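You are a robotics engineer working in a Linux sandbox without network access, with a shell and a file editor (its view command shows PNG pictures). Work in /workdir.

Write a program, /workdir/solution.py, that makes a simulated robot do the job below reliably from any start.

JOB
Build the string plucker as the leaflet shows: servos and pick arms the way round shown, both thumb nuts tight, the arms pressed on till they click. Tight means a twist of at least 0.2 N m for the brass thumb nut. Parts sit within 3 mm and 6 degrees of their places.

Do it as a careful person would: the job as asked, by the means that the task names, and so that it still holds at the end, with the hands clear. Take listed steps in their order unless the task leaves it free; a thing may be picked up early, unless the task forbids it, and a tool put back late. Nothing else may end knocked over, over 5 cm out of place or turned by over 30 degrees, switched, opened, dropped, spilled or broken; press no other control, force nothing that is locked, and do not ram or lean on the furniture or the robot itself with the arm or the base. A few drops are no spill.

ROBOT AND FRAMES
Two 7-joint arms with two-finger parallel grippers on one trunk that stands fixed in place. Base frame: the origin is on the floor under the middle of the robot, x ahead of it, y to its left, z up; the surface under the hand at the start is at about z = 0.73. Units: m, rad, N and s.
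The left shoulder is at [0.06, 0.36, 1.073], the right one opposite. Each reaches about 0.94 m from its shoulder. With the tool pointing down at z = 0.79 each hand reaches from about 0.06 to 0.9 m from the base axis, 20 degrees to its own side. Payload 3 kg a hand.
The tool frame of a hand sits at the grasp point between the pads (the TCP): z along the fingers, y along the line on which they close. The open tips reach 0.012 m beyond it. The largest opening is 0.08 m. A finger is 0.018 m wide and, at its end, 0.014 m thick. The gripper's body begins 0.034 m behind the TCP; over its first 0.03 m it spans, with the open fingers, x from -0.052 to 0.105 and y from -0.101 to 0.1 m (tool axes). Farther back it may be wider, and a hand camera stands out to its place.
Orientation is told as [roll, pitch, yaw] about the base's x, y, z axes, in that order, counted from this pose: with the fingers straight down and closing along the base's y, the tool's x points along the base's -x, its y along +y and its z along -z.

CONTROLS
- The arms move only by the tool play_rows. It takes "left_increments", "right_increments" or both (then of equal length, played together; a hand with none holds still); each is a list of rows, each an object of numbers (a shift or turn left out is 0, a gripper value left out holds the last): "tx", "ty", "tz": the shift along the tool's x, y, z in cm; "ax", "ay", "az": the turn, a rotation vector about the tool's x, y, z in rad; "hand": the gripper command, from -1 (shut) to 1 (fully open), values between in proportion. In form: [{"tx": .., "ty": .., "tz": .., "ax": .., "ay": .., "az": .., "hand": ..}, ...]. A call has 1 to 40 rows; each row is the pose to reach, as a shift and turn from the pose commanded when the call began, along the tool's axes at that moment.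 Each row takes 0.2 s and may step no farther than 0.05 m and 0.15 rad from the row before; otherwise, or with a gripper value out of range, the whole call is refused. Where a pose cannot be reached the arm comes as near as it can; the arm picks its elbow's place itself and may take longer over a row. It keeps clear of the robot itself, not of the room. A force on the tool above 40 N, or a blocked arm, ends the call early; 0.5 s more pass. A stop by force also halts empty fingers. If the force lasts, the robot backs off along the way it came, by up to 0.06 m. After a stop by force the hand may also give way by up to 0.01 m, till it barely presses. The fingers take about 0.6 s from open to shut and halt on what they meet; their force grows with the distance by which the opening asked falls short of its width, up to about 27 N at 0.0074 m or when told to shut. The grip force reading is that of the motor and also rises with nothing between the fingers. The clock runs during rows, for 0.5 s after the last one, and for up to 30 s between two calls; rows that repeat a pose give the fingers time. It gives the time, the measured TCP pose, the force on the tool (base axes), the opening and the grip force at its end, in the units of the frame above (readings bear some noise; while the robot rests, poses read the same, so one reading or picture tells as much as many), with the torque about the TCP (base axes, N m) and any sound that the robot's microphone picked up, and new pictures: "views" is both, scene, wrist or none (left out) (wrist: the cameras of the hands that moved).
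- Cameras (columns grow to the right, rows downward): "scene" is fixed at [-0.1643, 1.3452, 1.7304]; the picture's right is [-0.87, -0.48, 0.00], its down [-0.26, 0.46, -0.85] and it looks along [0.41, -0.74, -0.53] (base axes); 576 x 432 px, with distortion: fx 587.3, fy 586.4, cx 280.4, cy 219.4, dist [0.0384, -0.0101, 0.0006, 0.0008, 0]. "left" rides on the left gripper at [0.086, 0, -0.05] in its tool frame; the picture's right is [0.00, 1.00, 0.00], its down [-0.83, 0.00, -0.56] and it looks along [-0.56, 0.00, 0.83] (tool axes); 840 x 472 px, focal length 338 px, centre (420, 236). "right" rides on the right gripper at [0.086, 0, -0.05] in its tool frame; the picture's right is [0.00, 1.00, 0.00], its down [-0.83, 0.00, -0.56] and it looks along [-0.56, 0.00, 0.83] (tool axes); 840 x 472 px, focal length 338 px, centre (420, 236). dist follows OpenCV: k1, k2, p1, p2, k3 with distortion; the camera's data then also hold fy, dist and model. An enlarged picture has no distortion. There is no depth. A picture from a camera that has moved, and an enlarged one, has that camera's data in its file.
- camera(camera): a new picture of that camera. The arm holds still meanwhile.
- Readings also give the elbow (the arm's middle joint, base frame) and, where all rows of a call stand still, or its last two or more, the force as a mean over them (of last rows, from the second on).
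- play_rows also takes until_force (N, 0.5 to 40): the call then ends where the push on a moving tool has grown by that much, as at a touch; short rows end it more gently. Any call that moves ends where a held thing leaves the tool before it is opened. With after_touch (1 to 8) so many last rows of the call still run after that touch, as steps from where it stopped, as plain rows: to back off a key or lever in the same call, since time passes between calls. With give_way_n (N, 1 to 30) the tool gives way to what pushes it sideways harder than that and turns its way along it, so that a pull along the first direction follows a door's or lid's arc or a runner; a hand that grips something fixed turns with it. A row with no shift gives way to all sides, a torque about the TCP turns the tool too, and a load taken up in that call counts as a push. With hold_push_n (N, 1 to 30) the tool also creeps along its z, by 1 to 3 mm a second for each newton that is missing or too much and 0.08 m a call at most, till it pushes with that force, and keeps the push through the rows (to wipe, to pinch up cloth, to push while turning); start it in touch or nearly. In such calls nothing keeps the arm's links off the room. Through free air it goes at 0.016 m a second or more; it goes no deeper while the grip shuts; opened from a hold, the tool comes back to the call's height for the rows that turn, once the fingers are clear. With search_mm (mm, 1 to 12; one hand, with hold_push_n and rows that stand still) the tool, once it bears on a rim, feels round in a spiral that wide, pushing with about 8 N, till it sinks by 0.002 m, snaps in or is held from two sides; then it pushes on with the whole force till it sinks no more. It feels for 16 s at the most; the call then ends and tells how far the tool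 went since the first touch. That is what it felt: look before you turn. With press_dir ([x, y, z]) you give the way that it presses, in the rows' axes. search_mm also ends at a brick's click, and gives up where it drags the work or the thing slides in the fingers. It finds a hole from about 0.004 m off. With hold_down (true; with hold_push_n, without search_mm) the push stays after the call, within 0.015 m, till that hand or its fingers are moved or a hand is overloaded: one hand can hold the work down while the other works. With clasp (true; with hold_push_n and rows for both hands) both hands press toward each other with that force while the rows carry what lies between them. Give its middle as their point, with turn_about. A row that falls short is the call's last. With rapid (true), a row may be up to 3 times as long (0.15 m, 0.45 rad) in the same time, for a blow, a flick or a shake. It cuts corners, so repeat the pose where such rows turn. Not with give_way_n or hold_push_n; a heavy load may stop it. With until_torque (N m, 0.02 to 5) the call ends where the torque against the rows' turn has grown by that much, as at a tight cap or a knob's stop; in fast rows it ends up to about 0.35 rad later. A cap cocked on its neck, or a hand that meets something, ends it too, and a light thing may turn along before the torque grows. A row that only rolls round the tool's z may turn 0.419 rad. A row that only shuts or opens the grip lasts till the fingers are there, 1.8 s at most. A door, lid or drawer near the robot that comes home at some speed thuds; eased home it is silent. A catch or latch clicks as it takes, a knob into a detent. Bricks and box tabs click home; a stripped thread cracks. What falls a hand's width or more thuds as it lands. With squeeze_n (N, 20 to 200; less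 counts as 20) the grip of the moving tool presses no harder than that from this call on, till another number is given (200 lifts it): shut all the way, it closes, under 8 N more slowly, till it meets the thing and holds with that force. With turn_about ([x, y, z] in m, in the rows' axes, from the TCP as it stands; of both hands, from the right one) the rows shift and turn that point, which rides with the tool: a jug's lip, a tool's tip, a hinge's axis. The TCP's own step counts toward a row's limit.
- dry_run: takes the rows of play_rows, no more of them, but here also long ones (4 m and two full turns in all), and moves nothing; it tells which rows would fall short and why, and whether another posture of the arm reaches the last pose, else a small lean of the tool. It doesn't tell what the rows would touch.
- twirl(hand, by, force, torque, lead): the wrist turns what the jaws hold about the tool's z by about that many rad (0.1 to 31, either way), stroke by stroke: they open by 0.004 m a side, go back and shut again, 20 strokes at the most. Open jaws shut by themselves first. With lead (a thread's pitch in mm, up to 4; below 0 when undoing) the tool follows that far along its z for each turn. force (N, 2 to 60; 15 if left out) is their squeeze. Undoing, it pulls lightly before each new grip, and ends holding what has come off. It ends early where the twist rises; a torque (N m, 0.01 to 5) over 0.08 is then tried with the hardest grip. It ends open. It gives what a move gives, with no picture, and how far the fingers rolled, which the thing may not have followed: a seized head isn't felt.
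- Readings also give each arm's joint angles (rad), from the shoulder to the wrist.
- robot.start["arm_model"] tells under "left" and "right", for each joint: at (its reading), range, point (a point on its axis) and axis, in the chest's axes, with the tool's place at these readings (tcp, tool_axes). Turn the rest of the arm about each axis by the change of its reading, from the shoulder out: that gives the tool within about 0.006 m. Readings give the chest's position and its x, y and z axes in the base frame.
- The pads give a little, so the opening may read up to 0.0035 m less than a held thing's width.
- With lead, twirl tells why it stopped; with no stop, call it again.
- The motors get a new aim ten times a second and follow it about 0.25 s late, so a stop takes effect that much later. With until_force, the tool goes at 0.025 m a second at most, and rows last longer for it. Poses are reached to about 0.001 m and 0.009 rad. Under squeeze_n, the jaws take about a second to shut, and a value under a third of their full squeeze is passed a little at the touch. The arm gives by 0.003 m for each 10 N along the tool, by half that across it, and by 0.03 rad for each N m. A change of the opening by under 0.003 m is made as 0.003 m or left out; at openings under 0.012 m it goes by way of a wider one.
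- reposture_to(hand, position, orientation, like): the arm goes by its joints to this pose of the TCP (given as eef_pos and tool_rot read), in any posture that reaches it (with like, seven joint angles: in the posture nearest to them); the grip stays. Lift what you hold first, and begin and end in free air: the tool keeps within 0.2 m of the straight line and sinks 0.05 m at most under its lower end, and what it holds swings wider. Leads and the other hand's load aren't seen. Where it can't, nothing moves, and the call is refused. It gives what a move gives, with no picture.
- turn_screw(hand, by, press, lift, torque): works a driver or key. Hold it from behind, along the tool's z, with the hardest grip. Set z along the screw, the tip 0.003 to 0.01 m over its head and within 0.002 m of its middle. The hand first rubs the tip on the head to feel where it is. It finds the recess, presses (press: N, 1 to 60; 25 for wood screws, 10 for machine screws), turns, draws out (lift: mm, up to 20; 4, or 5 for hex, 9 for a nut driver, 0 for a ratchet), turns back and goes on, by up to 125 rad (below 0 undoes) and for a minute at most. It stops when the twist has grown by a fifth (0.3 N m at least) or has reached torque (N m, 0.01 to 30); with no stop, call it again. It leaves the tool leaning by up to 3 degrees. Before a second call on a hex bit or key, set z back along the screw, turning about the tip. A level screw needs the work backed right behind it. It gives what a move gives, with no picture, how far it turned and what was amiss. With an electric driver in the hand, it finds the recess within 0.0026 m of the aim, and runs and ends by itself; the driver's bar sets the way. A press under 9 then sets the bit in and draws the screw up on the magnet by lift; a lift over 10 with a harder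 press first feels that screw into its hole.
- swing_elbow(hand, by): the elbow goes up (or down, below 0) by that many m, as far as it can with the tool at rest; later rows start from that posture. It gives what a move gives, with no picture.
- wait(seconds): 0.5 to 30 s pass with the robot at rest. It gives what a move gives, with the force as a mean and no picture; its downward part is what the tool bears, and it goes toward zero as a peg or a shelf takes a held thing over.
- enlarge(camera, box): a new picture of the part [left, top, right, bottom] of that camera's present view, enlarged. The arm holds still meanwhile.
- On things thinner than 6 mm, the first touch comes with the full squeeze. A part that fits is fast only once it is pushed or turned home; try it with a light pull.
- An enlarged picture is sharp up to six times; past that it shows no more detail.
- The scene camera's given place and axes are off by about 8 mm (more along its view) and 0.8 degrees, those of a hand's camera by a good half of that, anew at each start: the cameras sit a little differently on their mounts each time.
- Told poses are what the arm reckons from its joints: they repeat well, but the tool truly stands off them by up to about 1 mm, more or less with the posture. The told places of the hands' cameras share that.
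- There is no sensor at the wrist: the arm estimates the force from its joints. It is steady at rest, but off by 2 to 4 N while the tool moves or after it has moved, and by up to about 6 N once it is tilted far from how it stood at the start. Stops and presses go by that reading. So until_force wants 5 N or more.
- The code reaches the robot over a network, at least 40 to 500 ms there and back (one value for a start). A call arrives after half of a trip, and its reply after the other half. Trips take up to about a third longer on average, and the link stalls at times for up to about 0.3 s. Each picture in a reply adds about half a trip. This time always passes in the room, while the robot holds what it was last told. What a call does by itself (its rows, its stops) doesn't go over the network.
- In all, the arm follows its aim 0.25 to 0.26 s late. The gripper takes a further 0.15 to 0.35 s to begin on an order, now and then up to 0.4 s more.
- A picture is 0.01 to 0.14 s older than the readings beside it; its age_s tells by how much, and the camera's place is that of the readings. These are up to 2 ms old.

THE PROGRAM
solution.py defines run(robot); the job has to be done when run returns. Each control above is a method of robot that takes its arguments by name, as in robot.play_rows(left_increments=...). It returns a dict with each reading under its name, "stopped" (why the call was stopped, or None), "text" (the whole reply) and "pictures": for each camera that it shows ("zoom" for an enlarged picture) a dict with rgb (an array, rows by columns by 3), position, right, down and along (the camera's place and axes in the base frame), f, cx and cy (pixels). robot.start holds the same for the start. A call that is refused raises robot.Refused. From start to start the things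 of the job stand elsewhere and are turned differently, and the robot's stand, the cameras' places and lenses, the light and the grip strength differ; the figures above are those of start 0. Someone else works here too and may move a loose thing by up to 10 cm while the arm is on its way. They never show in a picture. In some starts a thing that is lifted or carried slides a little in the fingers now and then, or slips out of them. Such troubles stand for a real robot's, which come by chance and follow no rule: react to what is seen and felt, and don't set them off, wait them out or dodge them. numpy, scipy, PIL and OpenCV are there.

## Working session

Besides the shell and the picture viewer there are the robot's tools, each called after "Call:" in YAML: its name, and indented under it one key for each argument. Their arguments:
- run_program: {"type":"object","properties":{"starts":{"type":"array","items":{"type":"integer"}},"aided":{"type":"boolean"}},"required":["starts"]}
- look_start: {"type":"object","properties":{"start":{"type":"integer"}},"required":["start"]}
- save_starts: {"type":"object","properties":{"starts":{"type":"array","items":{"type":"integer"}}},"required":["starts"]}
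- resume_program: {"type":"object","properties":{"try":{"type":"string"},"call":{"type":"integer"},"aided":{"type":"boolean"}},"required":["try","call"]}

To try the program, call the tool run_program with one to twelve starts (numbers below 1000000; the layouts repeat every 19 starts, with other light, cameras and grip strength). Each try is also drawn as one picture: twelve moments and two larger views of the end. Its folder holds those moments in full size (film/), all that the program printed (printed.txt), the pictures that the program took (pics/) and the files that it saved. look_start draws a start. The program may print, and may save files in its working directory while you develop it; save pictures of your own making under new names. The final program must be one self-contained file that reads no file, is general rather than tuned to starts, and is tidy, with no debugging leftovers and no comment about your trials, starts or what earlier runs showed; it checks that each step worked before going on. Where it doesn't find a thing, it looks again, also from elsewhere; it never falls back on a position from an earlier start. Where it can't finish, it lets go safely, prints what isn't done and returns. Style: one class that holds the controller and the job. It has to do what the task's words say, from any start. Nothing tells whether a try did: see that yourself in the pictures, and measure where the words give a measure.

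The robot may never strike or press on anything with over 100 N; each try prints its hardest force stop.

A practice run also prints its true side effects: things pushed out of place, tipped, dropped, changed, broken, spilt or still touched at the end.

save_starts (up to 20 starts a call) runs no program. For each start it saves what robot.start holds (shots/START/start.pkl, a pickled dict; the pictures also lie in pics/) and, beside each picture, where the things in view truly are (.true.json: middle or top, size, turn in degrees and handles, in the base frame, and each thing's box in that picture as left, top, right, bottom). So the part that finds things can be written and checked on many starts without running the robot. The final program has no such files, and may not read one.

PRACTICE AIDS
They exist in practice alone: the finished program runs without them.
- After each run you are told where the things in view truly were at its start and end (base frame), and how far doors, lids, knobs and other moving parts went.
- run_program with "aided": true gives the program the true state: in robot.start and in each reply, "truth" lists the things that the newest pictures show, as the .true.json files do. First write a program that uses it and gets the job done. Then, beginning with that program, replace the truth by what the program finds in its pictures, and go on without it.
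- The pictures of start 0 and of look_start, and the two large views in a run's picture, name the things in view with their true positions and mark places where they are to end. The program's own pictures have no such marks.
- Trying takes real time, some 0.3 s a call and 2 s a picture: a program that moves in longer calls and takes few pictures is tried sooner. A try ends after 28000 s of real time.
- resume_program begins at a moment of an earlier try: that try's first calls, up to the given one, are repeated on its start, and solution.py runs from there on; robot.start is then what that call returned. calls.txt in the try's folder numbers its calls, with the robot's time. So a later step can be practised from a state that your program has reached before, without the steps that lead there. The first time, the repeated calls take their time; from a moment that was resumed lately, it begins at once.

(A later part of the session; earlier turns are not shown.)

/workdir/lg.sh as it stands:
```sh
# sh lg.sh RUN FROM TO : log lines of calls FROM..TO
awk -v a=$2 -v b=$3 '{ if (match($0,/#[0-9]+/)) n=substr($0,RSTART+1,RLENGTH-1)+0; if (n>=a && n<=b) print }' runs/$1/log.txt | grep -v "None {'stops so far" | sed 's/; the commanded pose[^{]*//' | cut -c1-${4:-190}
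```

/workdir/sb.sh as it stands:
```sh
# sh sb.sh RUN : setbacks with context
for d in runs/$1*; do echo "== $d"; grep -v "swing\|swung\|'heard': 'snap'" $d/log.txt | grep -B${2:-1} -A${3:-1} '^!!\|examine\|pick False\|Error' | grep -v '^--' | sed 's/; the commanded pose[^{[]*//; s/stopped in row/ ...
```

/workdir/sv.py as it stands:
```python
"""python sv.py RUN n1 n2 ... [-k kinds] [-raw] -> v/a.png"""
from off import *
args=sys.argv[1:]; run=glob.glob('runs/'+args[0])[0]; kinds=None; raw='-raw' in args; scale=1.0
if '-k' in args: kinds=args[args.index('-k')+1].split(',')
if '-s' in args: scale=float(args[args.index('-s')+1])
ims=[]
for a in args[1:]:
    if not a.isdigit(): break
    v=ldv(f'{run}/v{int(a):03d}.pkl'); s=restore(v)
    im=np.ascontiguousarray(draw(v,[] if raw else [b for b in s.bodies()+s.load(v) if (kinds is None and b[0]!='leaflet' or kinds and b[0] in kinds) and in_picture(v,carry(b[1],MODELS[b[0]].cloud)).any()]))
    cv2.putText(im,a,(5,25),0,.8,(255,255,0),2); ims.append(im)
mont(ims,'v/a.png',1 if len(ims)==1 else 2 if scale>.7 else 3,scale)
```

Call:
run_program:
  starts: [212,213,214,215,216,218,221,222,224,225,226,227]
  aided: false

```text
start 212: the program ran to its end; ended at 1523 s after 638 calls; force stops 0; side effects: none; picture: runs/032_start212/film.png
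truly, at the start (base frame, m): plucker frame middle [0.666, 0.094, 0.753], turned 0.0 degrees; clamp plate middle [0.871, 0.09, 0.737], turned -91.0 degrees; mini servo middle [0.567, 0.268, 0.749], turned -15.0 degrees; mini servo middle [0.753, 0.289, 0.749], turned -144.0 degrees; mini servo middle [0.778, 0.218, 0.749], turned 66.0 degrees; mini servo middle [0.922, 0.367, 0.749], turned 149.0 degrees; mini servo middle [0.75, 0.386, 0.749], turned -133.0 degrees; mini servo middle [0.63, 0.248, 0.749], turned 132.0 degrees; pick arm middle [0.64, -0.103, 0.743], turned 72.0 degrees; pick arm middle [0.585, -0.145, 0.743], turned 17.0 degrees; pick arm middle [0.534, 0.005, 0.743], turned 40.0 degrees; pick arm middle [0.692, -0.096, 0.743], turned -143.0 degrees; pick arm middle [0.783, -0.102, 0.743], turned 180.0 degrees; pick arm middle [0.858, -0.302, 0.743], turned 86.0 degrees; brass thumb nut middle [0.831, 0.271, 0.737], turned -113.0 degrees; brass thumb nut middle [0.731, -0.022, 0.737], turned 37.0 degrees
truly, at the end (base frame, m): plucker frame middle [0.663, 0.093, 0.753], turned 0.0 degrees; clamp plate middle [0.663, 0.095, 0.764], turned 0.0 degrees; mini servo middle [0.716, 0.122, 0.758], turned -1.0 degrees; mini servo middle [0.649, 0.08, 0.758], turned 0.0 degrees; mini servo middle [0.583, 0.102, 0.758], turned -1.0 degrees; mini servo middle [0.715, 0.09, 0.758], turned -1.0 degrees; mini servo middle [0.583, 0.07, 0.758], turned -1.0 degrees; mini servo middle [0.65, 0.112, 0.758], turned 0.0 degrees; pick arm middle [0.736, 0.09, 0.785], turned 0.0 degrees; pick arm middle [0.67, 0.08, 0.785], turned -2.0 degrees; pick arm middle [0.603, 0.07, 0.785], turned 0.0 degrees; pick arm middle [0.603, 0.102, 0.785], turned -1.0 degrees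; pick arm middle [0.67, 0.112, 0.785], turned -1.0 degrees; pick arm middle [0.736, 0.122, 0.785], turned 0.0 degrees; brass thumb nut middle [0.789, 0.095, 0.769], turned 126.0 degrees; brass thumb nut middle [0.537, 0.097, 0.769], turned -67.0 degrees
The plucker is built.

start 213: the program ran to its end; ended at 1420 s after 651 calls; force stops 0; side effects: none; picture: runs/032_start213/film.png
truly, at the start (base frame, m): plucker frame middle [0.684, 0.005, 0.753], turned 85.0 degrees; clamp plate middle [0.821, 0.01, 0.737], turned -93.0 degrees; mini servo middle [0.701, 0.227, 0.749], turned -172.0 degrees; mini servo middle [0.538, -0.045, 0.749], turned 172.0 degrees; mini servo middle [0.491, 0.132, 0.749], turned 50.0 degrees; mini servo middle [0.787, 0.206, 0.749], turned -34.0 degrees; mini servo middle [0.59, 0.204, 0.749], turned -148.0 degrees; mini servo middle [0.566, 0.282, 0.749], turned 42.0 degrees; pick arm middle [0.779, -0.243, 0.743], turned -26.0 degrees; pick arm middle [0.823, -0.18, 0.743], turned 121.0 degrees; pick arm middle [0.69, -0.31, 0.743], turned -122.0 degrees; pick arm middle [0.632, -0.205, 0.743], turned 23.0 degrees; pick arm middle [0.502, -0.149, 0.743], turned 142.0 degrees; pick arm middle [0.664, -0.381, 0.743], turned 19.0 degrees; brass thumb nut middle [0.803, 0.306, 0.737], turned 94.0 degrees; brass thumb nut middle [0.563, -0.125, 0.737], turned -47.0 degrees
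truly, at the end (base frame, m): plucker frame middle [0.683, 0.004, 0.753], turned 85.0 degrees; clamp plate middle [0.681, 0.003, 0.764], turned 84.0 degrees; mini servo middle [0.66, 0.058, 0.758], turned 85.0 degrees; mini servo middle [0.668, -0.075, 0.758], turned 84.0 degrees; mini servo middle [0.699, -0.078, 0.758], turned 85.0 degrees; mini servo middle [0.691, 0.055, 0.758], turned 84.0 degrees; mini servo middle [0.664, -0.008, 0.758], turned 84.0 degrees; mini servo middle [0.695, -0.011, 0.758], turned 84.0 degrees; pick arm middle [0.701, -0.058, 0.785], turned 84.0 degrees; pick arm middle [0.697, 0.009, 0.785], turned 85.0 degrees; pick arm middle [0.693, 0.075, 0.785], turned 85.0 degrees; pick arm middle [0.67, -0.055, 0.785], turned 84.0 degrees; pick arm middle [0.666, 0.012, 0.785], turned 84.0 degrees; pick arm middle [0.662, 0.078, 0.785], turned 85.0 degrees; brass thumb nut middle [0.692, 0.129, 0.769], turned -110.0 degrees; brass thumb nut middle [0.668, -0.121, 0.769], turned -116.0 degrees
The plucker is built.

start 214: the program ran to its end; ended at 1474 s after 647 calls; force stops 0; side effects: none; picture: runs/032_start214/film.png
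truly, at the start (base frame, m): plucker frame middle [0.739, -0.12, 0.753], turned -96.0 degrees; clamp plate middle [0.873, 0.035, 0.737], turned -89.0 degrees; mini servo middle [0.563, 0.017, 0.749], turned -70.0 degrees; mini servo middle [0.85, 0.243, 0.749], turned 61.0 degrees; mini servo middle [0.641, 0.295, 0.749], turned 104.0 degrees; mini servo middle [0.798, 0.391, 0.749], turned 36.0 degrees; mini servo middle [0.639, 0.169, 0.749], turned 30.0 degrees; mini servo middle [0.771, 0.253, 0.749], turned 60.0 degrees; pick arm middle [0.762, 0.161, 0.743], turned -160.0 degrees; pick arm middle [0.602, -0.083, 0.743], turned 148.0 degrees; pick arm middle [0.601, -0.204, 0.743], turned -47.0 degrees; pick arm middle [0.842, -0.262, 0.743], turned 77.0 degrees; pick arm middle [0.929, -0.205, 0.743], turned 92.0 degrees; pick arm middle [0.731, 0.077, 0.743], turned -10.0 degrees; brass thumb nut middle [0.707, 0.44, 0.737], turned 92.0 degrees; brass thumb nut middle [0.664, 0.094, 0.737], turned 151.0 degrees
truly, at the end (base frame, m): plucker frame middle [0.738, -0.121, 0.753], turned -96.0 degrees; clamp plate middle [0.74, -0.121, 0.764], turned -96.0 degrees; mini servo middle [0.755, -0.042, 0.758], turned -96.0 degrees; mini servo middle [0.731, -0.172, 0.758], turned -96.0 degrees; mini servo middle [0.723, -0.039, 0.758], turned -96.0 degrees; mini servo middle [0.727, -0.106, 0.758], turned -96.0 degrees; mini servo middle [0.758, -0.109, 0.758], turned -96.0 degrees; mini servo middle [0.762, -0.175, 0.758], turned -96.0 degrees; pick arm middle [0.728, -0.192, 0.785], turned -97.0 degrees; pick arm middle [0.721, -0.059, 0.785], turned -96.0 degrees; pick arm middle [0.725, -0.126, 0.785], turned -95.0 degrees; pick arm middle [0.756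, -0.129, 0.785], turned -96.0 degrees; pick arm middle [0.76, -0.196, 0.785], turned -96.0 degrees; pick arm middle [0.753, -0.062, 0.785], turned -96.0 degrees; brass thumb nut middle [0.728, -0.247, 0.769], turned 116.0 degrees; brass thumb nut middle [0.755, 0.004, 0.769], turned -49.0 degrees
The plucker is built.

start 215: the program ran to its end; ended at 1327 s after 599 calls; force stops 0; side effects: none; picture: runs/032_start215/film.png
truly, at the start (base frame, m): plucker frame middle [0.521, -0.033, 0.753], turned -34.0 degrees; clamp plate middle [0.763, -0.05, 0.737], turned -96.0 degrees; mini servo middle [0.787, 0.138, 0.749], turned 119.0 degrees; mini servo middle [0.657, 0.142, 0.749], turned -145.0 degrees; mini servo middle [0.868, 0.226, 0.749], turned 76.0 degrees; mini servo middle [0.696, 0.217, 0.749], turned 173.0 degrees; mini servo middle [0.514, 0.203, 0.749], turned -160.0 degrees; mini servo middle [0.418, 0.203, 0.749], turned 127.0 degrees; pick arm middle [0.691, -0.239, 0.743], turned 43.0 degrees; pick arm middle [0.611, -0.188, 0.743], turned 21.0 degrees; pick arm middle [0.453, -0.345, 0.743], turned -156.0 degrees; pick arm middle [0.489, -0.211, 0.743], turned 74.0 degrees; pick arm middle [0.54, -0.368, 0.743], turned 66.0 degrees; pick arm middle [0.739, -0.315, 0.743], turned 85.0 degrees; brass thumb nut middle [0.627, 0.196, 0.737], turned 139.0 degrees; brass thumb nut middle [0.632, -0.381, 0.737], turned 6.0 degrees
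truly, at the end (base frame, m): plucker frame middle [0.523, -0.034, 0.753], turned -34.0 degrees; clamp plate middle [0.525, -0.032, 0.764], turned -34.0 degrees; mini servo middle [0.523, -0.011, 0.758], turned -34.0 degrees; mini servo middle [0.583, -0.039, 0.758], turned -34.0 degrees; mini servo middle [0.565, -0.065, 0.758], turned -34.0 degrees; mini servo middle [0.444, -0.008, 0.758], turned -34.0 degrees; mini servo middle [0.505, -0.037, 0.758], turned -34.0 degrees; mini servo middle [0.462, 0.018, 0.758], turned -34.0 degrees; pick arm middle [0.461, -0.019, 0.785], turned -35.0 degrees; pick arm middle [0.522, -0.048, 0.785], turned -34.0 degrees; pick arm middle [0.582, -0.076, 0.785], turned -34.0 degrees; pick arm middle [0.539, -0.022, 0.785], turned -34.0 degrees; pick arm middle [0.6, -0.051, 0.785], turned -34.0 degrees; pick arm middle [0.478, 0.007, 0.785], turned -35.0 degrees; brass thumb nut middle [0.421, 0.04, 0.769], turned -64.0 degrees; brass thumb nut middle [0.629, -0.103, 0.769], turned -88.0 degrees
The plucker is built.

start 216: the program ran to its end; ended at 1326 s after 621 calls; force stops 0; side effects: none; picture: runs/032_start216/film.png
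truly, at the start (base frame, m): plucker frame middle [0.496, 0.098, 0.753], turned -168.0 degrees; clamp plate middle [0.742, 0.094, 0.737], turned -90.0 degrees; mini servo middle [0.635, 0.22, 0.749], turned 14.0 degrees; mini servo middle [0.627, 0.32, 0.749], turned 145.0 degrees; mini servo middle [0.454, 0.286, 0.749], turned 144.0 degrees; mini servo middle [0.512, 0.356, 0.749], turned -175.0 degrees; mini servo middle [0.797, 0.332, 0.749], turned 4.0 degrees; mini servo middle [0.683, 0.474, 0.749], turned 140.0 degrees; pick arm middle [0.656, -0.162, 0.743], turned 14.0 degrees; pick arm middle [0.579, -0.314, 0.743], turned 84.0 degrees; pick arm middle [0.627, -0.099, 0.743], turned -22.0 degrees; pick arm middle [0.587, -0.217, 0.743], turned 57.0 degrees; pick arm middle [0.604, -0.044, 0.743], turned 154.0 degrees; pick arm middle [0.743, -0.136, 0.743], turned 91.0 degrees; brass thumb nut middle [0.594, 0.268, 0.737], turned 98.0 degrees; brass thumb nut middle [0.699, -0.21, 0.737], turned -103.0 degrees
truly, at the end (base frame, m): plucker frame middle [0.497, 0.1, 0.753], turned -168.0 degrees; clamp plate middle [0.499, 0.098, 0.764], turned -168.0 degrees; mini servo middle [0.446, 0.092, 0.758], turned -168.0 degrees; mini servo middle [0.571, 0.139, 0.758], turned -168.0 degrees; mini servo middle [0.515, 0.085, 0.758], turned -168.0 degrees; mini servo middle [0.578, 0.109, 0.758], turned -168.0 degrees; mini servo middle [0.509, 0.116, 0.758], turned -168.0 degrees; mini servo middle [0.453, 0.061, 0.758], turned -168.0 degrees; pick arm middle [0.489, 0.112, 0.785], turned -169.0 degrees; pick arm middle [0.427, 0.088, 0.785], turned -168.0 degrees; pick arm middle [0.551, 0.135, 0.785], turned -168.0 degrees; pick arm middle [0.496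, 0.081, 0.785], turned -168.0 degrees; pick arm middle [0.558, 0.104, 0.785], turned -168.0 degrees; pick arm middle [0.433, 0.057, 0.785], turned -168.0 degrees; brass thumb nut middle [0.621, 0.123, 0.769], turned -106.0 degrees; brass thumb nut middle [0.375, 0.071, 0.769], turned 59.0 degrees
Setback: the orange part is not on its seat.
The plucker is built.

start 218: the program ran to its end; ended at 1616 s after 688 calls; force stops 0; side effects: none; picture: runs/032_start218/film.png
truly, at the start (base frame, m): plucker frame middle [0.758, -0.025, 0.753], turned -87.0 degrees; clamp plate middle [0.875, -0.04, 0.737], turned -90.0 degrees; mini servo middle [0.564, 0.039, 0.749], turned 82.0 degrees; mini servo middle [0.913, 0.219, 0.749], turned -124.0 degrees; mini servo middle [0.648, 0.008, 0.749], turned 6.0 degrees; mini servo middle [0.756, 0.279, 0.749], turned 122.0 degrees; mini servo middle [0.517, 0.15, 0.749], turned 136.0 degrees; mini servo middle [0.725, 0.191, 0.749], turned 155.0 degrees; pick arm middle [0.551, -0.28, 0.743], turned 163.0 degrees; pick arm middle [0.689, -0.241, 0.743], turned 34.0 degrees; pick arm middle [0.586, -0.095, 0.743], turned -123.0 degrees; pick arm middle [0.903, -0.334, 0.743], turned -24.0 degrees; pick arm middle [0.492, -0.096, 0.743], turned -123.0 degrees; pick arm middle [0.752, -0.38, 0.743], turned 52.0 degrees; brass thumb nut middle [0.664, 0.058, 0.737], turned 160.0 degrees; brass thumb nut middle [0.651, -0.033, 0.737], turned 3.0 degrees
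truly, at the end (base frame, m): plucker frame middle [0.756, -0.025, 0.753], turned -87.0 degrees; clamp plate middle [0.758, -0.026, 0.764], turned -87.0 degrees; mini servo middle [0.788, -0.076, 0.758], turned -87.0 degrees; mini servo middle [0.756, -0.078, 0.758], turned -87.0 degrees; mini servo middle [0.774, -0.011, 0.758], turned -87.0 degrees; mini servo middle [0.743, -0.012, 0.758], turned -87.0 degrees; mini servo middle [0.729, 0.053, 0.758], turned -87.0 degrees; mini servo middle [0.76, 0.055, 0.758], turned -87.0 degrees; pick arm middle [0.744, -0.032, 0.785], turned -87.0 degrees; pick arm middle [0.758, -0.098, 0.785], turned -87.0 degrees; pick arm middle [0.73, 0.033, 0.785], turned -87.0 degrees; pick arm middle [0.789, -0.096, 0.785], turned -87.0 degrees; pick arm middle [0.761, 0.034, 0.785], turned -87.0 degrees; pick arm middle [0.775, -0.031, 0.785], turned -87.0 degrees; brass thumb nut middle [0.753, 0.101, 0.769], turned -91.0 degrees; brass thumb nut middle [0.765, -0.151, 0.769], turned -22.0 degrees
Setback: the orange part does not sit in the fingers as it should.
Setback: the orange part does not sit in the fingers as it should.
The plucker is built.

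start 221: the program ran to its end; ended at 1495 s after 664 calls; force stops 0; side effects: none; picture: runs/032_start221/film.png
truly, at the start (base frame, m): plucker frame middle [0.767, -0.1, 0.753], turned -89.0 degrees; clamp plate middle [0.875, -0.09, 0.737], turned -90.0 degrees; mini servo middle [0.581, -0.095, 0.749], turned -58.0 degrees; mini servo middle [0.736, 0.179, 0.749], turned -117.0 degrees; mini servo middle [0.65, 0.218, 0.749], turned -55.0 degrees; mini servo middle [0.643, 0.075, 0.749], turned -76.0 degrees; mini servo middle [0.676, -0.106, 0.749], turned 153.0 degrees; mini servo middle [0.777, 0.11, 0.749], turned -122.0 degrees; pick arm middle [0.641, -0.443, 0.743], turned -60.0 degrees; pick arm middle [0.794, -0.285, 0.743], turned -125.0 degrees; pick arm middle [0.586, -0.189, 0.743], turned -164.0 degrees; pick arm middle [0.86, -0.3, 0.743], turned -156.0 degrees; pick arm middle [0.567, -0.237, 0.743], turned 143.0 degrees; pick arm middle [0.524, -0.29, 0.743], turned 53.0 degrees; brass thumb nut middle [0.851, 0.111, 0.737], turned -7.0 degrees; brass thumb nut middle [0.719, -0.367, 0.737], turned -154.0 degrees
truly, at the end (base frame, m): plucker frame middle [0.765, -0.102, 0.753], turned -89.0 degrees; clamp plate middle [0.767, -0.101, 0.764], turned -90.0 degrees; mini servo middle [0.772, -0.022, 0.758], turned -90.0 degrees; mini servo middle [0.763, -0.153, 0.758], turned -89.0 degrees; mini servo middle [0.741, -0.022, 0.758], turned -89.0 degrees; mini servo middle [0.794, -0.153, 0.758], turned -90.0 degrees; mini servo middle [0.783, -0.087, 0.758], turned -89.0 degrees; mini servo middle [0.752, -0.088, 0.758], turned -90.0 degrees; pick arm middle [0.752, -0.108, 0.785], turned -89.0 degrees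; pick arm middle [0.763, -0.174, 0.785], turned -89.0 degrees; pick arm middle [0.741, -0.042, 0.785], turned -89.0 degrees; pick arm middle [0.784, -0.108, 0.785], turned -90.0 degrees; pick arm middle [0.772, -0.042, 0.785], turned -90.0 degrees; pick arm middle [0.795, -0.174, 0.785], turned -89.0 degrees; brass thumb nut middle [0.767, 0.024, 0.769], turned 97.0 degrees; brass thumb nut middle [0.769, -0.228, 0.769], turned -112.0 degrees
Setback: the green part does not sit in the fingers as it should.
Setback: the green part does not sit in the fingers as it should.
The plucker is built.

start 222: the program ran to its end; ended at 1363 s after 602 calls; force stops 1, the hardest at 40 N; side effects: none; picture: runs/032_start222/film.png
truly, at the start (base frame, m): plucker frame middle [0.572, 0.062, 0.753], turned -155.0 degrees; clamp plate middle [0.823, 0.381, 0.737], turned -179.0 degrees; mini servo middle [0.601, 0.209, 0.749], turned 6.0 degrees; mini servo middle [0.612, 0.318, 0.749], turned -146.0 degrees; mini servo middle [0.806, 0.206, 0.749], turned 129.0 degrees; mini servo middle [0.838, 0.471, 0.749], turned -116.0 degrees; mini servo middle [0.596, 0.39, 0.749], turned -65.0 degrees; mini servo middle [0.481, 0.229, 0.749], turned -9.0 degrees; pick arm middle [0.835, -0.03, 0.743], turned 153.0 degrees; pick arm middle [0.876, -0.184, 0.743], turned 91.0 degrees; pick arm middle [0.682, -0.128, 0.743], turned 127.0 degrees; pick arm middle [0.624, -0.111, 0.743], turned 57.0 degrees; pick arm middle [0.657, 0.229, 0.743], turned -58.0 degrees; pick arm middle [0.761, -0.034, 0.743], turned 28.0 degrees; brass thumb nut middle [0.598, 0.458, 0.737], turned -54.0 degrees; brass thumb nut middle [0.512, -0.081, 0.737], turned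 45.0 degrees
truly, at the end (base frame, m): plucker frame middle [0.571, 0.063, 0.753], turned -156.0 degrees; clamp plate middle [0.572, 0.061, 0.764], turned -156.0 degrees; mini servo middle [0.522, 0.045, 0.758], turned -157.0 degrees; mini servo middle [0.647, 0.088, 0.758], turned -156.0 degrees; mini servo middle [0.591, 0.052, 0.758], turned -157.0 degrees; mini servo middle [0.579, 0.081, 0.758], turned -156.0 degrees; mini servo middle [0.535, 0.016, 0.758], turned -156.0 degrees; mini servo middle [0.635, 0.117, 0.758], turned -157.0 degrees; pick arm middle [0.504, 0.037, 0.785], turned -157.0 degrees; pick arm middle [0.56, 0.073, 0.785], turned -156.0 degrees; pick arm middle [0.617, 0.109, 0.785], turned -156.0 degrees; pick arm middle [0.572, 0.044, 0.785], turned -157.0 degrees; pick arm middle [0.629, 0.08, 0.785], turned -157.0 degrees; pick arm middle [0.516, 0.008, 0.785], turned -156.0 degrees; brass thumb nut middle [0.687, 0.111, 0.769], turned -82.0 degrees; brass thumb nut middle [0.456, 0.01, 0.769], turned 69.0 degrees
The plucker is built.

start 224: the program ran to its end; ended at 1767 s after 743 calls; force stops 0; side effects: none; picture: runs/032_start224/film.png
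truly, at the start (base frame, m): plucker frame middle [0.741, 0.024, 0.753], turned -92.0 degrees; clamp plate middle [0.859, -0.015, 0.737], turned -86.0 degrees; mini servo middle [0.451, 0.153, 0.749], turned 102.0 degrees; mini servo middle [0.637, 0.122, 0.749], turned 137.0 degrees; mini servo middle [0.583, -0.035, 0.749], turned -71.0 degrees; mini servo middle [0.624, 0.262, 0.749], turned 5.0 degrees; mini servo middle [0.845, 0.235, 0.749], turned 84.0 degrees; mini servo middle [0.79, 0.221, 0.749], turned 80.0 degrees; pick arm middle [0.645, -0.026, 0.743], turned 57.0 degrees; pick arm middle [0.553, -0.169, 0.743], turned 61.0 degrees; pick arm middle [0.82, -0.292, 0.743], turned 95.0 degrees; pick arm middle [0.896, -0.255, 0.743], turned -1.0 degrees; pick arm middle [0.579, 0.144, 0.743], turned -49.0 degrees; pick arm middle [0.728, -0.253, 0.743], turned -55.0 degrees; brass thumb nut middle [0.689, 0.23, 0.737], turned -103.0 degrees; brass thumb nut middle [0.793, -0.227, 0.737], turned 139.0 degrees
truly, at the end (base frame, m): plucker frame middle [0.739, 0.025, 0.753], turned -91.0 degrees; clamp plate middle [0.742, 0.025, 0.764], turned -91.0 degrees; mini servo middle [0.749, 0.105, 0.758], turned -91.0 degrees; mini servo middle [0.727, 0.039, 0.758], turned -91.0 degrees; mini servo middle [0.768, -0.028, 0.758], turned -91.0 degrees; mini servo middle [0.759, 0.038, 0.758], turned -91.0 degrees; mini servo middle [0.736, -0.027, 0.758], turned -91.0 degrees; mini servo middle [0.718, 0.105, 0.758], turned -91.0 degrees; pick arm middle [0.718, 0.085, 0.785], turned -91.0 degrees; pick arm middle [0.736, -0.048, 0.785], turned -92.0 degrees; pick arm middle [0.727, 0.019, 0.785], turned -91.0 degrees; pick arm middle [0.767, -0.048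, 0.785], turned -92.0 degrees; pick arm middle [0.749, 0.084, 0.785], turned -93.0 degrees; pick arm middle [0.759, 0.018, 0.785], turned -91.0 degrees; brass thumb nut middle [0.745, 0.151, 0.769], turned 70.0 degrees; brass thumb nut middle [0.74, -0.101, 0.769], turned 60.0 degrees
Setback: the left hand was held up: stopped in row 15 (left hand): the held thing left the tool; the commanded pose is now the measured one.
Setback: the left hand was held up: stopped in row 17 (left hand): the held thing left the tool; the commanded pose is now the measured one.
The plucker is built.

start 225: the program ran to its end; ended at 1489 s after 664 calls; force stops 1, the hardest at 40 N; side effects: none; picture: runs/032_start225/film.png
truly, at the start (base frame, m): plucker frame middle [0.63, -0.056, 0.753], turned 91.0 degrees; clamp plate middle [0.757, -0.113, 0.737], turned -91.0 degrees; mini servo middle [0.669, 0.24, 0.749], turned 140.0 degrees; mini servo middle [0.581, 0.204, 0.749], turned 130.0 degrees; mini servo middle [0.745, 0.196, 0.749], turned 159.0 degrees; mini servo middle [0.643, 0.331, 0.749], turned -87.0 degrees; mini servo middle [0.587, 0.145, 0.749], turned -39.0 degrees; mini servo middle [0.705, 0.306, 0.749], turned -101.0 degrees; pick arm middle [0.675, -0.329, 0.743], turned 6.0 degrees; pick arm middle [0.606, -0.267, 0.743], turned -122.0 degrees; pick arm middle [0.517, 0.034, 0.743], turned -102.0 degrees; pick arm middle [0.539, -0.355, 0.743], turned -97.0 degrees; pick arm middle [0.461, -0.096, 0.743], turned -163.0 degrees; pick arm middle [0.531, -0.064, 0.743], turned -178.0 degrees; brass thumb nut middle [0.743, 0.127, 0.737], turned -1.0 degrees; brass thumb nut middle [0.798, -0.346, 0.737], turned -148.0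 degrees
truly, at the end (base frame, m): plucker frame middle [0.628, -0.059, 0.753], turned 90.0 degrees; clamp plate middle [0.626, -0.059, 0.764], turned 90.0 degrees; mini servo middle [0.61, -0.073, 0.758], turned 90.0 degrees; mini servo middle [0.642, -0.072, 0.758], turned 90.0 degrees; mini servo middle [0.6, -0.007, 0.758], turned 90.0 degrees; mini servo middle [0.62, -0.139, 0.758], turned 90.0 degrees; mini servo middle [0.652, -0.139, 0.758], turned 90.0 degrees; mini servo middle [0.631, -0.007, 0.758], turned 90.0 degrees; pick arm middle [0.652, -0.118, 0.785], turned 89.0 degrees; pick arm middle [0.642, -0.052, 0.785], turned 89.0 degrees; pick arm middle [0.631, 0.013, 0.785], turned 90.0 degrees; pick arm middle [0.6, 0.014, 0.785], turned 90.0 degrees; pick arm middle [0.62, -0.119, 0.785], turned 90.0 degrees; pick arm middle [0.61, -0.053, 0.785], turned 90.0 degrees; brass thumb nut middle [0.626, 0.067, 0.769], turned 164.0 degrees; brass thumb nut middle [0.625, -0.185, 0.769], turned 144.0 degrees
The plucker is built.

start 226: the program ran to its end; ended at 1436 s after 646 calls; force stops 0; side effects: none; picture: runs/032_start226/film.png
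truly, at the start (base frame, m): plucker frame middle [0.717, 0.132, 0.753], turned -91.0 degrees; clamp plate middle [0.825, 0.11, 0.737], turned -90.0 degrees; mini servo middle [0.57, 0.141, 0.749], turned 116.0 degrees; mini servo middle [0.809, 0.402, 0.749], turned 172.0 degrees; mini servo middle [0.705, 0.454, 0.749], turned 175.0 degrees; mini servo middle [0.79, 0.34, 0.749], turned 123.0 degrees; mini servo middle [0.554, 0.305, 0.749], turned 104.0 degrees; mini servo middle [0.509, 0.37, 0.749], turned 166.0 degrees; pick arm middle [0.619, 0.177, 0.743], turned 91.0 degrees; pick arm middle [0.782, -0.079, 0.743], turned 65.0 degrees; pick arm middle [0.691, -0.06, 0.743], turned -145.0 degrees; pick arm middle [0.602, 0.016, 0.743], turned 38.0 degrees; pick arm middle [0.665, -0.149, 0.743], turned -127.0 degrees; pick arm middle [0.593, -0.104, 0.743], turned 157.0 degrees; brass thumb nut middle [0.503, 0.077, 0.737], turned -62.0 degrees; brass thumb nut middle [0.668, -0.278, 0.737], turned 0.0 degrees
truly, at the end (base frame, m): plucker frame middle [0.716, 0.132, 0.753], turned -91.0 degrees; clamp plate middle [0.719, 0.132, 0.764], turned -91.0 degrees; mini servo middle [0.726, 0.212, 0.758], turned -92.0 degrees; mini servo middle [0.735, 0.146, 0.758], turned -91.0 degrees; mini servo middle [0.744, 0.079, 0.758], turned -91.0 degrees; mini servo middle [0.704, 0.146, 0.758], turned -91.0 degrees; mini servo middle [0.713, 0.08, 0.758], turned -91.0 degrees; mini servo middle [0.695, 0.213, 0.758], turned -91.0 degrees; pick arm middle [0.712, 0.06, 0.785], turned -91.0 degrees; pick arm middle [0.703, 0.126, 0.785], turned -92.0 degrees; pick arm middle [0.694, 0.192, 0.785], turned -92.0 degrees; pick arm middle [0.726, 0.192, 0.785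], turned -91.0 degrees; pick arm middle [0.744, 0.059, 0.785], turned -91.0 degrees; pick arm middle [0.735, 0.125, 0.785], turned -91.0 degrees; brass thumb nut middle [0.723, 0.258, 0.769], turned 47.0 degrees; brass thumb nut middle [0.716, 0.006, 0.769], turned -18.0 degrees
The plucker is built.

start 227: the program ran to its end; ended at 483 s after 246 calls; force stops 0; side effects: pl servo0 is still touched; picture: runs/032_start227/film.png
truly, at the start (base frame, m): plucker frame middle [0.555, -0.108, 0.753], turned 177.0 degrees; clamp plate middle [0.775, -0.04, 0.737], turned -90.0 degrees; mini servo middle [0.452, 0.015, 0.749], turned -7.0 degrees; mini servo middle [0.745, 0.282, 0.749], turned -45.0 degrees; mini servo middle [0.584, 0.062, 0.749], turned 139.0 degrees; mini servo middle [0.636, 0.376, 0.749], turned 171.0 degrees; mini servo middle [0.714, 0.222, 0.749], turned 7.0 degrees; mini servo middle [0.588, 0.012, 0.749], turned -15.0 degrees; pick arm middle [0.746, -0.26, 0.743], turned 117.0 degrees; pick arm middle [0.69, 0.027, 0.743], turned 7.0 degrees; pick arm middle [0.534, -0.204, 0.743], turned 36.0 degrees; pick arm middle [0.612, -0.279, 0.743], turned -28.0 degrees; pick arm middle [0.803, -0.287, 0.743], turned 117.0 degrees; pick arm middle [0.683, -0.283, 0.743], turned 52.0 degrees; brass thumb nut middle [0.375, 0.081, 0.737], turned 76.0 degrees; brass thumb nut middle [0.595, -0.228, 0.737], turned -127.0 degrees
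truly, at the end (base frame, m): plucker frame middle [0.555, -0.108, 0.753], turned 177.0 degrees; clamp plate middle [0.555, -0.111, 0.764], turned 177.0 degrees; mini servo middle [0.503, -0.103, 0.758], turned 176.0 degrees; mini servo middle [0.501, -0.134, 0.758], turned 177.0 degrees; mini servo middle [0.635, -0.121, 0.758], turned 177.0 degrees; mini servo middle [0.568, -0.128, 0.758], turned 177.0 degrees; mini servo middle [0.57, -0.096, 0.758], turned 177.0 degrees; mini servo middle [0.636, -0.09, 0.758], turned 177.0 degrees; pick arm middle [0.746, -0.26, 0.743], turned 117.0 degrees; pick arm middle [0.69, 0.027, 0.743], turned 7.0 degrees; pick arm middle [0.534, -0.204, 0.743], turned 36.0 degrees; pick arm middle [0.612, -0.279, 0.743], turned -28.0 degrees; pick arm middle [0.803, -0.287, 0.743], turned 117.0 degrees; pick arm middle [0.683, -0.283, 0.743], turned 52.0 degrees; brass thumb nut middle [0.375, 0.081, 0.737], turned 76.0 degrees; brass thumb nut middle [0.595, -0.228, 0.737], turned -127.0 degrees
Setback: the plate part does not sit right.
Setback: the frame has moved.
Setback: the frame has moved.
Setback: the fingers did not get down to the plate part.
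Setback: the fingers did not get down to the plate part.
CRASH
```

```bash
cd /workdir; sh lg.sh 032_start227 160 250 170; sh sb.sh 032_start21 3 2; sh sb.sh 032_start221 3 2; grep -B3 -A3 'force on\|40' runs/032_start22[25]/log.txt | grep -B3 -A3 'stopped in' | cut -c1-220
```

```text
  #160 inserted -0.03
  #163 frame [0.78, 0.78, 0.79] [-0.34 -0.32 -0.26 -0.05  0.12 -0.05]
  #163 inspect [0.79] [ 0.03  0.28 -0.33 -0.01  0.54 -0.63] True
#163 t=299 6 p(774,-28,-90)0.92 right cost 5.11 w 74 tilt 0.2 False cpu 40.97
   #164 swing_elbow None {'right hand out of reach, approached as far as the arm can': 'row 1'}
  #172 pick True p(774,-25,-90)0.92 z 730.38 [ 0.39  0.    0.57  0.1  -0.07  0.14]
  #174 load [0.88, 0.88, 0.88, 0.88, 0.88] [-0.3   0.21  0.38  0.13 -0.11  0.37] op 73.3
  #174 frame [0.83, 0.83, 0.83] [ 0.3  -0.73 -0.39 -0.39  0.04  0.29]
  #176 load [0.88, 0.88, 0.88, 0.88, 0.88] [-0.28  0.24  0.37  0.14 -0.12  0.37] op 73.3
  #176 frame [0.84, 0.84, 0.84] [-0.33  0.14  0.12  0.07 -0.13  0.  ]
  #181 lined [-0.17  0.28 21.02 -0.39 -0.13 -0.12]
  #183 inserted 11.82
  #186 frame [0.53, 0.53, 0.6] [-0.87 -0.32 -0.48  0.43 -0.2   0.1 ]
  #186 inspect [0.89] [-0.12  0.46 10.17  9.32 -2.15  0.11] False
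  #192 press 12 right lean 0.00 False
  #194 frame [0.55, 0.55, 0.57] [ 0.36 -0.39 -0.01 -0.11 -0.05 -0.14]
  #194 inspect [0.92] [-0.32  0.31 10.08  8.58 -2.48  0.01] False
  #200 press 12 right lean 0.00 False
  #202 frame [0.54, 0.54, 0.57] [-0.54  0.81  0.62  0.14 -0.19  0.02]
  #202 inspect [0.91] [ 0.35  0.24  9.97  8.38 -2.33  0.02] False
!! #202 mount_part the plate part does not sit right op 0.0
#204 t=369 6 p(568,-112,175)0.91 right cost 12.37 w 48 tilt 0 False cpu 67.04
  #210 pick True p(568,-112,175)0.90 z 767.13 [ 0.33  0.    0.06 -0.11 -0.07 -0.34]
  #212 load [0.91, 0.91, 0.91, 0.52, 0.34] [ 0.24  0.19  0.02 -0.19 -0.15 -0.3 ] op 47.4
  #212 frame [0.0, 0.0, 0.95] [ 0.  0.  0.  0. -0.  0.]
  #212 relocated [505.57 -89.34 755.53   0.08   0.02 176.61]
!! #212 line_up the frame has moved op 47.4
!! #212 mount_part the frame has moved op 47.4
   #215 swing_elbow None {'right hand out of reach, approached as far as the arm can': 'row 1'}
  #217 load [0.92, 0.92, 0.92, 0.51, 0.42] [ 0.21  0.24  0.07 -0.14 -0.19 -0.32] op 47.4
  #217 frame [0.0, 0.0, 1.0] [-0.  0.  0.  0. -0. -0.]
  #219 relocated [ 585.33 -183.72  754.78   -0.     -0.   -179.9 ]
!! #219 line_up the frame has moved op 47.4
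!! #219 mount_part the frame has moved op 47.4
  #223 load [0.88, 0.88, 0.88, 0.47, 0.32] [ 0.27  0.17  0.   -0.35 -0.3  -0.37] op 47.4
  #234 examine True p(568,-112,176)0.73 z 29.32 up [-0.01  0.01  1.  ] cpu 11.34
#234 t=451 6 p(568,-112,176)0.73 right cost 5.58 w 8 tilt 0 False cpu 88.97
!! #239 pick the fingers did not get down to the plate part op 18.5
!! #239 mount_part the fingers did not get down to the plate part op 18.5
#241 t=475 6 p(567,-111,176)0.82 right cost 6.94 w 74 tilt 0.45 False cpu 90.47
!! #246 pick the fingers did not get down to the plate part op 79.9
!! #246 mount_part the fingers did not get down to the plate part op 79.9
Traceback (most recent call last):
  File "solution.py", line 1492, in attempt
    step(*arguments)
    ~~~~^^^^^^^^^^^^
  File "solution.py", line 1560, in g
    try: r = f(s, *a, **k)
             ~^^^^^^^^^^^^
  File "solution.py", line 1462, in mount_part
    if not self.held and not self.pick(self.choose(kind, seat)):
                             ~~~~~~~~~^^^^^^^^^^^^^^^^^^^^^^^^^
  File "solution.py", line 1560, in g
    try: r = f(s, *a, **k)
             ~^^^^^^^^^^^^
  File "solution.py", line 1215, in pick
    raise RuntimeError(f"the fingers did not get down to the {part.kind} part")
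RuntimeError: the fingers did not get down to the plate part

During handling of the above exception, another exception occurred:

Traceback (most recent call last):
  File "solution.py", line 1583, in run
    try: Plucker(_Rec(robot)).build()
         ~~~~~~~~~~~~~~~~~~~~~~~~~~^^
  File "solution.py", line 1505, in build
    self.attempt(self.mount_part, *SEATS[count])
    ~~~~~~~~~~~~^^^^^^^^^^^^^^^^^^^^^^^^^^^^^^^^
  File "solution.py", line 1496, in attempt
    self.recover()
    ~~~~~~~~~~~~^^
  File "solution.py", line 1598, in _recover
    if _sb.count(len(s.built)) > 4: raise SystemError('too many setbacks')
                                    ^^^^^^^^^^^^^^^^^^^^^^^^^^^^^^^^^^^^^^
SystemError: too many setbacks

== runs/032_start212
  #82 frame [0.9, 0.9, 0.9] [ 0.25  0.08  0.01  0.08  0.08 -0.13]
  #82 inspect [0.82] [ 0.09  0.42 -0.29  1.17  0.29  0.64] True
#82 t=161 3 s(920,367,149)0.88 left cost 12.02 w 16 tilt -0.5 [559.83 219.83 730.     0.     0.    45.  ] cpu 27.38
  #96 examine True s(920,367,148)0.76 z -0.68 up [0.01 0.   1.  ] cpu 11.45
  #96 pick False s(920,367,148)0.76 z 729.32 False
#96 t=186 3 s(747,386,-132)0.87 left cost 5.23 w 16 tilt 0 [559.76 220.   730.     0.     0.     0.  ] cpu 39.8
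  #102 pick True s(748,385,-132)0.84 z 729.35 [-0.15 -0.   -0.16 -0.01  0.22  0.08]
== runs/032_start213
  #86 frame [0.87, 0.87, 0.87] [ 0.01  0.66 -0.45  0.18 -0.01 -0.1 ]
  #86 inspect [0.91] [-0.18  0.15 -1.15 -1.09  0.24  0.21] True
#86 t=172 3 s(493,135,-136)0.81 right cost 2.11 w 32 tilt 0 False cpu 30.02
  #89 pick False s(489,132,49)0.84 z 729.89 False
#89 t=186 3 s(489,132,49)0.84 right cost 2.09 w 32 tilt 0 False cpu 30.86
  #95 pick True s(489,132,49)0.87 z 729.98 [-0.1   0.    0.09 -0.19  0.04 -0.21]
  #489 frame [0.83, 0.83, 0.83] [ 0.    0.17 -0.21  0.05 -0.05  0.03]
  #489 inspect [0.97] [-0.52 -0.09  0.36 -0.42  0.42 -0.31] True
#489 t=1144 10 g(511,-154,108)0.95 right cost 1.53 w 14 tilt 0 False cpu 67.78
  #491 pick False g(511,-155,142)0.93 z 729.79 False
#491 t=1150 10 g(511,-155,142)0.93 right cost 1.53 w 14 tilt 0 False cpu 69.06
  #497 pick True g(510,-155,142)0.93 z 729.68 [-0.05  0.   -0.4   0.11  0.06  0.53]
== runs/032_start214
  #497 frame [0.83, 0.83, 0.83] [-0.27 -0.3  -0.27 -0.24  0.25  0.06]
  #497 inspect [0.94] [ 0.7   0.1   0.78 -0.16 -0.78  0.28] True
#497 t=1196 11 g(928,-217,91)0.91 right cost 17.14 w 38 tilt 0.72 [ 527.76 -140.    730.      0.      0.      0.  ] cpu 108.73
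  #499 pick False g(929,-217,92)0.86 z 729.1 False
#499 t=1206 11 g(929,-217,92)0.86 right cost 18.27 w 38 tilt 0.72 [ 527.76 -140.    730.      0.      0.      0.  ] cpu 110.68
  #505 pick True g(929,-217,92)0.87 z 729.14 [-0.17  0.   -0.2   0.11 -0.04  0.32]
== runs/032_start215
  #23 frame [0.75, 0.76, 0.76] [-0.17  1.09 -0.01 -0.12 -0.39 -0.01]
bearings cpu 22.15 [511.83 -21.9  754.73  -0.19  -0.2  -33.96] [836.01 -46.73 733.08  -0.47   0.77  -2.61] [array([ 0.55,  0.04,  5.25, -0.06,  0.42, 
#23 t=56 0 s(657,145,34)0.79 left cost 1.14 w 32 tilt 0 False cpu 23.49
  #25 pick False s(657,142,-145)0.84 z 729.28 False
#25 t=70 0 s(417,205,128)0.76 left cost 1.16 w 32 tilt 0 False cpu 25.07
  #31 pick True s(418,205,127)0.88 z 729.56 [-0.11  0.    0.07  0.19  0.01  0.  ]
  #151 frame [0.91, 0.91, 0.91] [ 0.29  0.15 -0.23  0.12 -0.07  0.12]
  #151 inspect [0.88] [ 0.02 -0.37 -0.33  0.35  0.55 -0.24] True
#151 t=272 6 p(764,-33,-96)0.95 right cost 5.05 w 74 tilt -0.2 False cpu 39.24
  #154 pick False p(777,-74,-95)0.94 z 730.63 False
#154 t=284 6 p(777,-74,-95)0.94 right cost 5.05 w 74 tilt -0.2 False cpu 40.99
  #160 pick True p(777,-74,-96)0.93 z 730.53 [ 0.05 -0.    0.13  0.22  0.29  0.27]
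  #508 frame [0.83, 0.89, 0.89] [ 0.12  0.24 -0.   -0.06  0.02 -0.02]
  #508 inspect [0.97] [ 0.03  0.21 -0.24  0.77  0.12  0.86] True
#508 t=1172 12 o(682,-246,102)0.94 right cost 2.43 w 14 tilt 0 False cpu 93.38
  #510 pick False o(681,-247,42)0.95 z 729.77 False
#510 t=1183 12 o(681,-247,42)0.95 right cost 2.43 w 14 tilt 0 False cpu 95.33
  #517 pick True o(682,-247,42)0.96 z 730.05 [0.09 0.   0.13 0.16 0.07 0.01]
== runs/032_start216
  #531 frame [0.88, 0.89, 0.89] [ 0.05  0.1   0.03 -0.02  0.01 -0.04]
  #531 inspect [0.97] [ 1.05  0.13  1.39  0.06 -0.4   0.48] True
#531 t=1157 13 o(646,-164,13)0.93 right cost 3.15 w 14 tilt 0 False cpu 106.37
  #534 pick False o(646,-164,13)0.50 z 729.51 False
#534 t=1167 13 o(603,-225,18)0.96 right cost 3.15 w 14 tilt 0 False cpu 107.59
  #540 pick True o(604,-225,18)0.94 z 729.91 [-0.14  0.    0.45  0.1   0.13  0.23]
  #550 lined [ 0.99 -0.65  6.63 -0.06 -0.3   0.18]
  #552 inserted 1.63
  #555 frame [0.85, 0.85, 0.85] [-0.23 -0.25 -0.18 -0.35  0.01 -0.16]
!! #555 inspect the orange part is not on its seat op 17.9
!! #555 mount_part the orange part is not on its seat op 17.9
#557 t=1207 13 o(501,114,145)0.93 left cost 4.14 w 14 tilt 0 False cpu 115.16
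  #565 pick True o(502,114,145)0.93 z 774.44 [ 0.18  0.   -0.33 -0.35 -0.25 -0.06]
== runs/032_start218
  #161 frame [0.8, 0.8, 0.8] [ 1.25 -0.74  0.17  0.1  -0.01 -0.35]
  #161 inspect [0.88] [ 0.2  -0.36 -0.73  0.6   0.45 -0.48] True
#161 t=325 6 p(877,-25,-89)0.88 right cost 23.57 w 8 tilt 0.65 [ 466.09  106.09  730.     -0.     -0.   -135.01] cpu 54.32
  #169 examine True p(872,-23,-89)0.84 z -0.32 up [-0.   -0.02  1.  ] cpu 7.38
  #169 pick False p(872,-23,-89)0.84 z 729.68 False
#169 t=356 6 p(872,-23,-89)0.84 right cost 20.93 w 8 tilt 0.55 False cpu 73.72
  #175 pick True p(873,-25,-89)0.92 z 729.28 [-0.64  0.    0.43 -0.04 -0.1   0.11]
  #605 frame [0.89, 0.88, 0.89] [-0.08  0.3   0.09 -0.11  0.04  0.02]
  #605 inspect [0.97] [-0.45  0.17  0.67  0.09  0.06  0.45] True
#605 t=1434 13 o(564,-282,163)0.81 right cost 2.41 w 14 tilt 0 False cpu 146.24
  #608 pick False o(564,-282,163)0.50 z 729.33 False
#608 t=1444 13 o(540,-369,-146)0.87 right cost 2.41 w 14 tilt 0 False cpu 147.01
  #614 pick True o(539,-368,-146)0.80 z 729.18 [-0.56  0.    0.05 -0.08 -0.01  0.45]
#639 t=1503 14 o(676,-246,50)0.95 right cost 4.14 w 14 tilt 0 False cpu 167.01
  #645 pick True o(678,-246,34)0.94 z 729.36 [ 0.02  0.   -0.01  0.05 -0.06 -0.05]
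  #647 load [0.69, 0.42, 0.71, 0.39, 0.69] [ 0.02  0.   -0.01  0.05 -0.06 -0.05] op 13.0
!! #647 line_up the orange part does not sit in the fingers as it should op 13.0
!! #647 mount_part the orange part does not sit in the fingers as it should op 13.0
  #651 load [0.69, 0.39, 0.42, 0.72, 0.63] [ 0.02  0.   -0.01  0.05 -0.06 -0.05] op 13.0
!! #651 line_up the orange part does not sit in the fingers as it should op 13.0
!! #651 mount_part the orange part does not sit in the fingers as it should op 13.0
  #655 load [0.61, 0.78, 0.78, 0.79, 0.78] [ 0.08  0.1  -0.06  1.38  1.49 18.64] op 13.0
#658 t=1544 14 o(678,-246,32)1.00 right cost 5.59 w 14 tilt 0.2 False cpu 169.06
== runs/032_start221
  #305 inspect [0.93] [-0.05  0.07 -0.1   0.26  0.13 -0.  ] True
   twists [ 0.    0.34 -0.05 -0.01  0.2   0.28  0.33]
#339 t=769 8 n(718,-364,0)0.78 right cost 1.08 w 26 tilt 0 False cpu 87.42
  #342 pick False n(718,-364,0)0.50 z 729.91 False
#342 t=781 8 n(797,-323,0)0.97 right cost 1.25 w 26 tilt 0 False cpu 88.42
  #350 pick True n(797,-323,0)0.98 z 730.2 [-0.16  0.   -0.33  0.06 -0.22 -0.39]
  #501 load [0.84, 0.69, 0.51, 0.33, 0.32] [ 0.13  0.1  -0.51  0.69  1.39 -3.68] op 13.0
  #501 frame [0.93, 0.92, 0.93] [ 0.36 -0.16  0.21  0.42  0.13  0.02]
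  #504 load [0.99, 0.66, 0.55, 0.6, 0.74] [  0.46  -0.05  -0.71   0.12   1.15 -10.15] op 13.0
!! #504 line_up the green part does not sit in the fingers as it should op 13.0
!! #504 mount_part the green part does not sit in the fingers as it should op 13.0
  #508 load [0.99, 0.38, 0.51, 0.51, 0.67] [  0.24  -0.01  -0.55   0.06   0.96 -10.06] op 13.0
!! #508 line_up the green part does not sit in the fingers as it should op 13.0
!! #508 mount_part the green part does not sit in the fingers as it should op 13.0
  #512 load [0.99, 0.99, 0.64, 0.99, 0.7] [  0.05  -0.09  -0.44  -0.1    1.27 -10.32] op 13.0
#515 t=1216 10 g(871,-296,-156)0.94 right cost 4.39 w 14 tilt -0.2 False cpu 118.88
runs/032_start222/log.txt-#514 t=1172 13 o(879,-195,91)0.94 right cost 10.95 w 38 tilt 0.45 [ 528.66  -91.34  730.     -0.     -0.   -135.01] cpu 111.4
runs/032_start222/log.txt-  #522 pick True o(877,-196,91)0.93 z 729.91 [-0.01  0.    0.98 -0.03 -0.38  0.07]
runs/032_start222/log.txt-  #525 load [0.99, 0.99, 0.99, 0.99, 0.99] [ 0.69  0.12  0.45 -0.02 -0.5   0.27] op 37.1
runs/032_start222/log.txt:   #526 play_rows stopped in row 4 (right hand): the force on the tool passed its limit at 40 N (the readings are from after the {}
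runs/032_start222/log.txt-#528 t=1212 13 o(528,-91,-135)1.00 right cost 3.48 w 14 tilt 0 False cpu 113.48
runs/032_start222/log.txt-  #534 pick True o(528,-90,-135)0.93 z 729.83 [-0.02  0.    0.25  0.35 -0.34  0.27]
runs/032_start222/log.txt-  #536 load [0.98, 0.98, 0.99, 0.98, 0.98] [ 0.62 -0.08 -0.54  0.35 -0.76  0.53] op 12.9
--
runs/032_start225/log.txt-#620 t=1398 14 o(519,45,-101)0.95 left cost 6.76 w 38 tilt 0 [508.66  11.34 730.     0.     0.   135.01] cpu 124.88
runs/032_start225/log.txt-  #631 pick True o(519,47,-102)0.89 z 728.98 [-0.05  0.    0.15  0.05 -0.06 -0.16]
runs/032_start225/log.txt-  #633 load [0.99, 0.99, 0.99, 0.99, 0.89] [ 0.44  0.06 -0.76 -0.4  -0.26 -1.18] op 37.5
runs/032_start225/log.txt:   #634 play_rows stopped in row 4 (left hand): the force on the tool passed its limit at 40 N (the readings are from after the  {}
runs/032_start225/log.txt-#636 t=1431 14 o(508,10,134)1.00 left cost 2.47 w 14 tilt 0 False cpu 126.13
runs/032_start225/log.txt-  #642 pick True o(508,10,134)0.92 z 729.74 [-0.25  0.   -0.05  0.13  0.21 -0.25]
runs/032_start225/log.txt-  #644 load [0.96, 0.83, 0.83, 0.83, 0.69] [ 0.68  0.09 -1.   -0.05  0.3   0.37] op 13.1
```

```bash
cd /workdir && export OPENBLAS_NUM_THREADS=1; sh lg.sh 032_start216 538 580; python sv.py 032_start227 186 212 217 223 -k plate,frame; cp v/a.png v/b.png; ls runs/032_start216 | grep 'v5[45]'
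```

```text
  #540 pick True o(604,-225,18)0.94 z 729.91 [-0.14  0.    0.45  0.1   0.13  0.23]
  #542 load [0.92, 0.93, 0.93, 0.97, 0.97] [ -0.19   0.14  -0.17   0.41  -0.28 -46.9 ] op 13.1
  #542 frame [0.9, 0.9, 0.9] [ 3.25 -1.41  0.9   0.03 -0.36 -0.37]
  #545 load [0.97, 0.98, 0.8, 0.97, 0.97] [ -0.06   0.16  -0.32  -0.16   0.81 -46.86] op 13.1
  #545 frame [0.89, 0.89, 0.89] [-0.23  0.    0.25  0.2   0.22  0.24]
  #550 lined [ 0.99 -0.65  6.63 -0.06 -0.3   0.18]
  #552 inserted 1.63
  #555 frame [0.85, 0.85, 0.85] [-0.23 -0.25 -0.18 -0.35  0.01 -0.16]
!! #555 inspect the orange part is not on its seat op 17.9
!! #555 mount_part the orange part is not on its seat op 17.9
#557 t=1207 13 o(501,114,145)0.93 left cost 4.14 w 14 tilt 0 False cpu 115.16
  #565 pick True o(502,114,145)0.93 z 774.44 [ 0.18  0.   -0.33 -0.35 -0.25 -0.06]
  #567 load [0.97, 0.97, 0.97, 0.96, 0.95] [-0.6  -0.28  0.58 -0.5  -0.59 -0.57] op 13.1
  #567 frame [0.9, 0.9, 0.9] [-2.8   1.68 -0.55  0.39  0.17  0.41]
  #570 load [0.99, 0.99, 0.99, 0.99, 0.86] [-0.81 -0.14  0.63 -0.82 -0.84 -0.8 ] op 13.1
  #570 frame [0.89, 0.89, 0.89] [-0.29  0.12 -0.15 -0.13  0.08 -0.06]
  #575 lined [-0.2  -0.61  7.01 -0.01 -0.01 -0.13]
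   #578 play_rows stopped in row 4 (left hand): it sank and bears again, or is held from two sides{'the left tool went since the first touch': [-0.0011, -0.0001, 0.0001]}
  #578 inserted 2.03
v542.pkl
v545.pkl
v555.pkl
```

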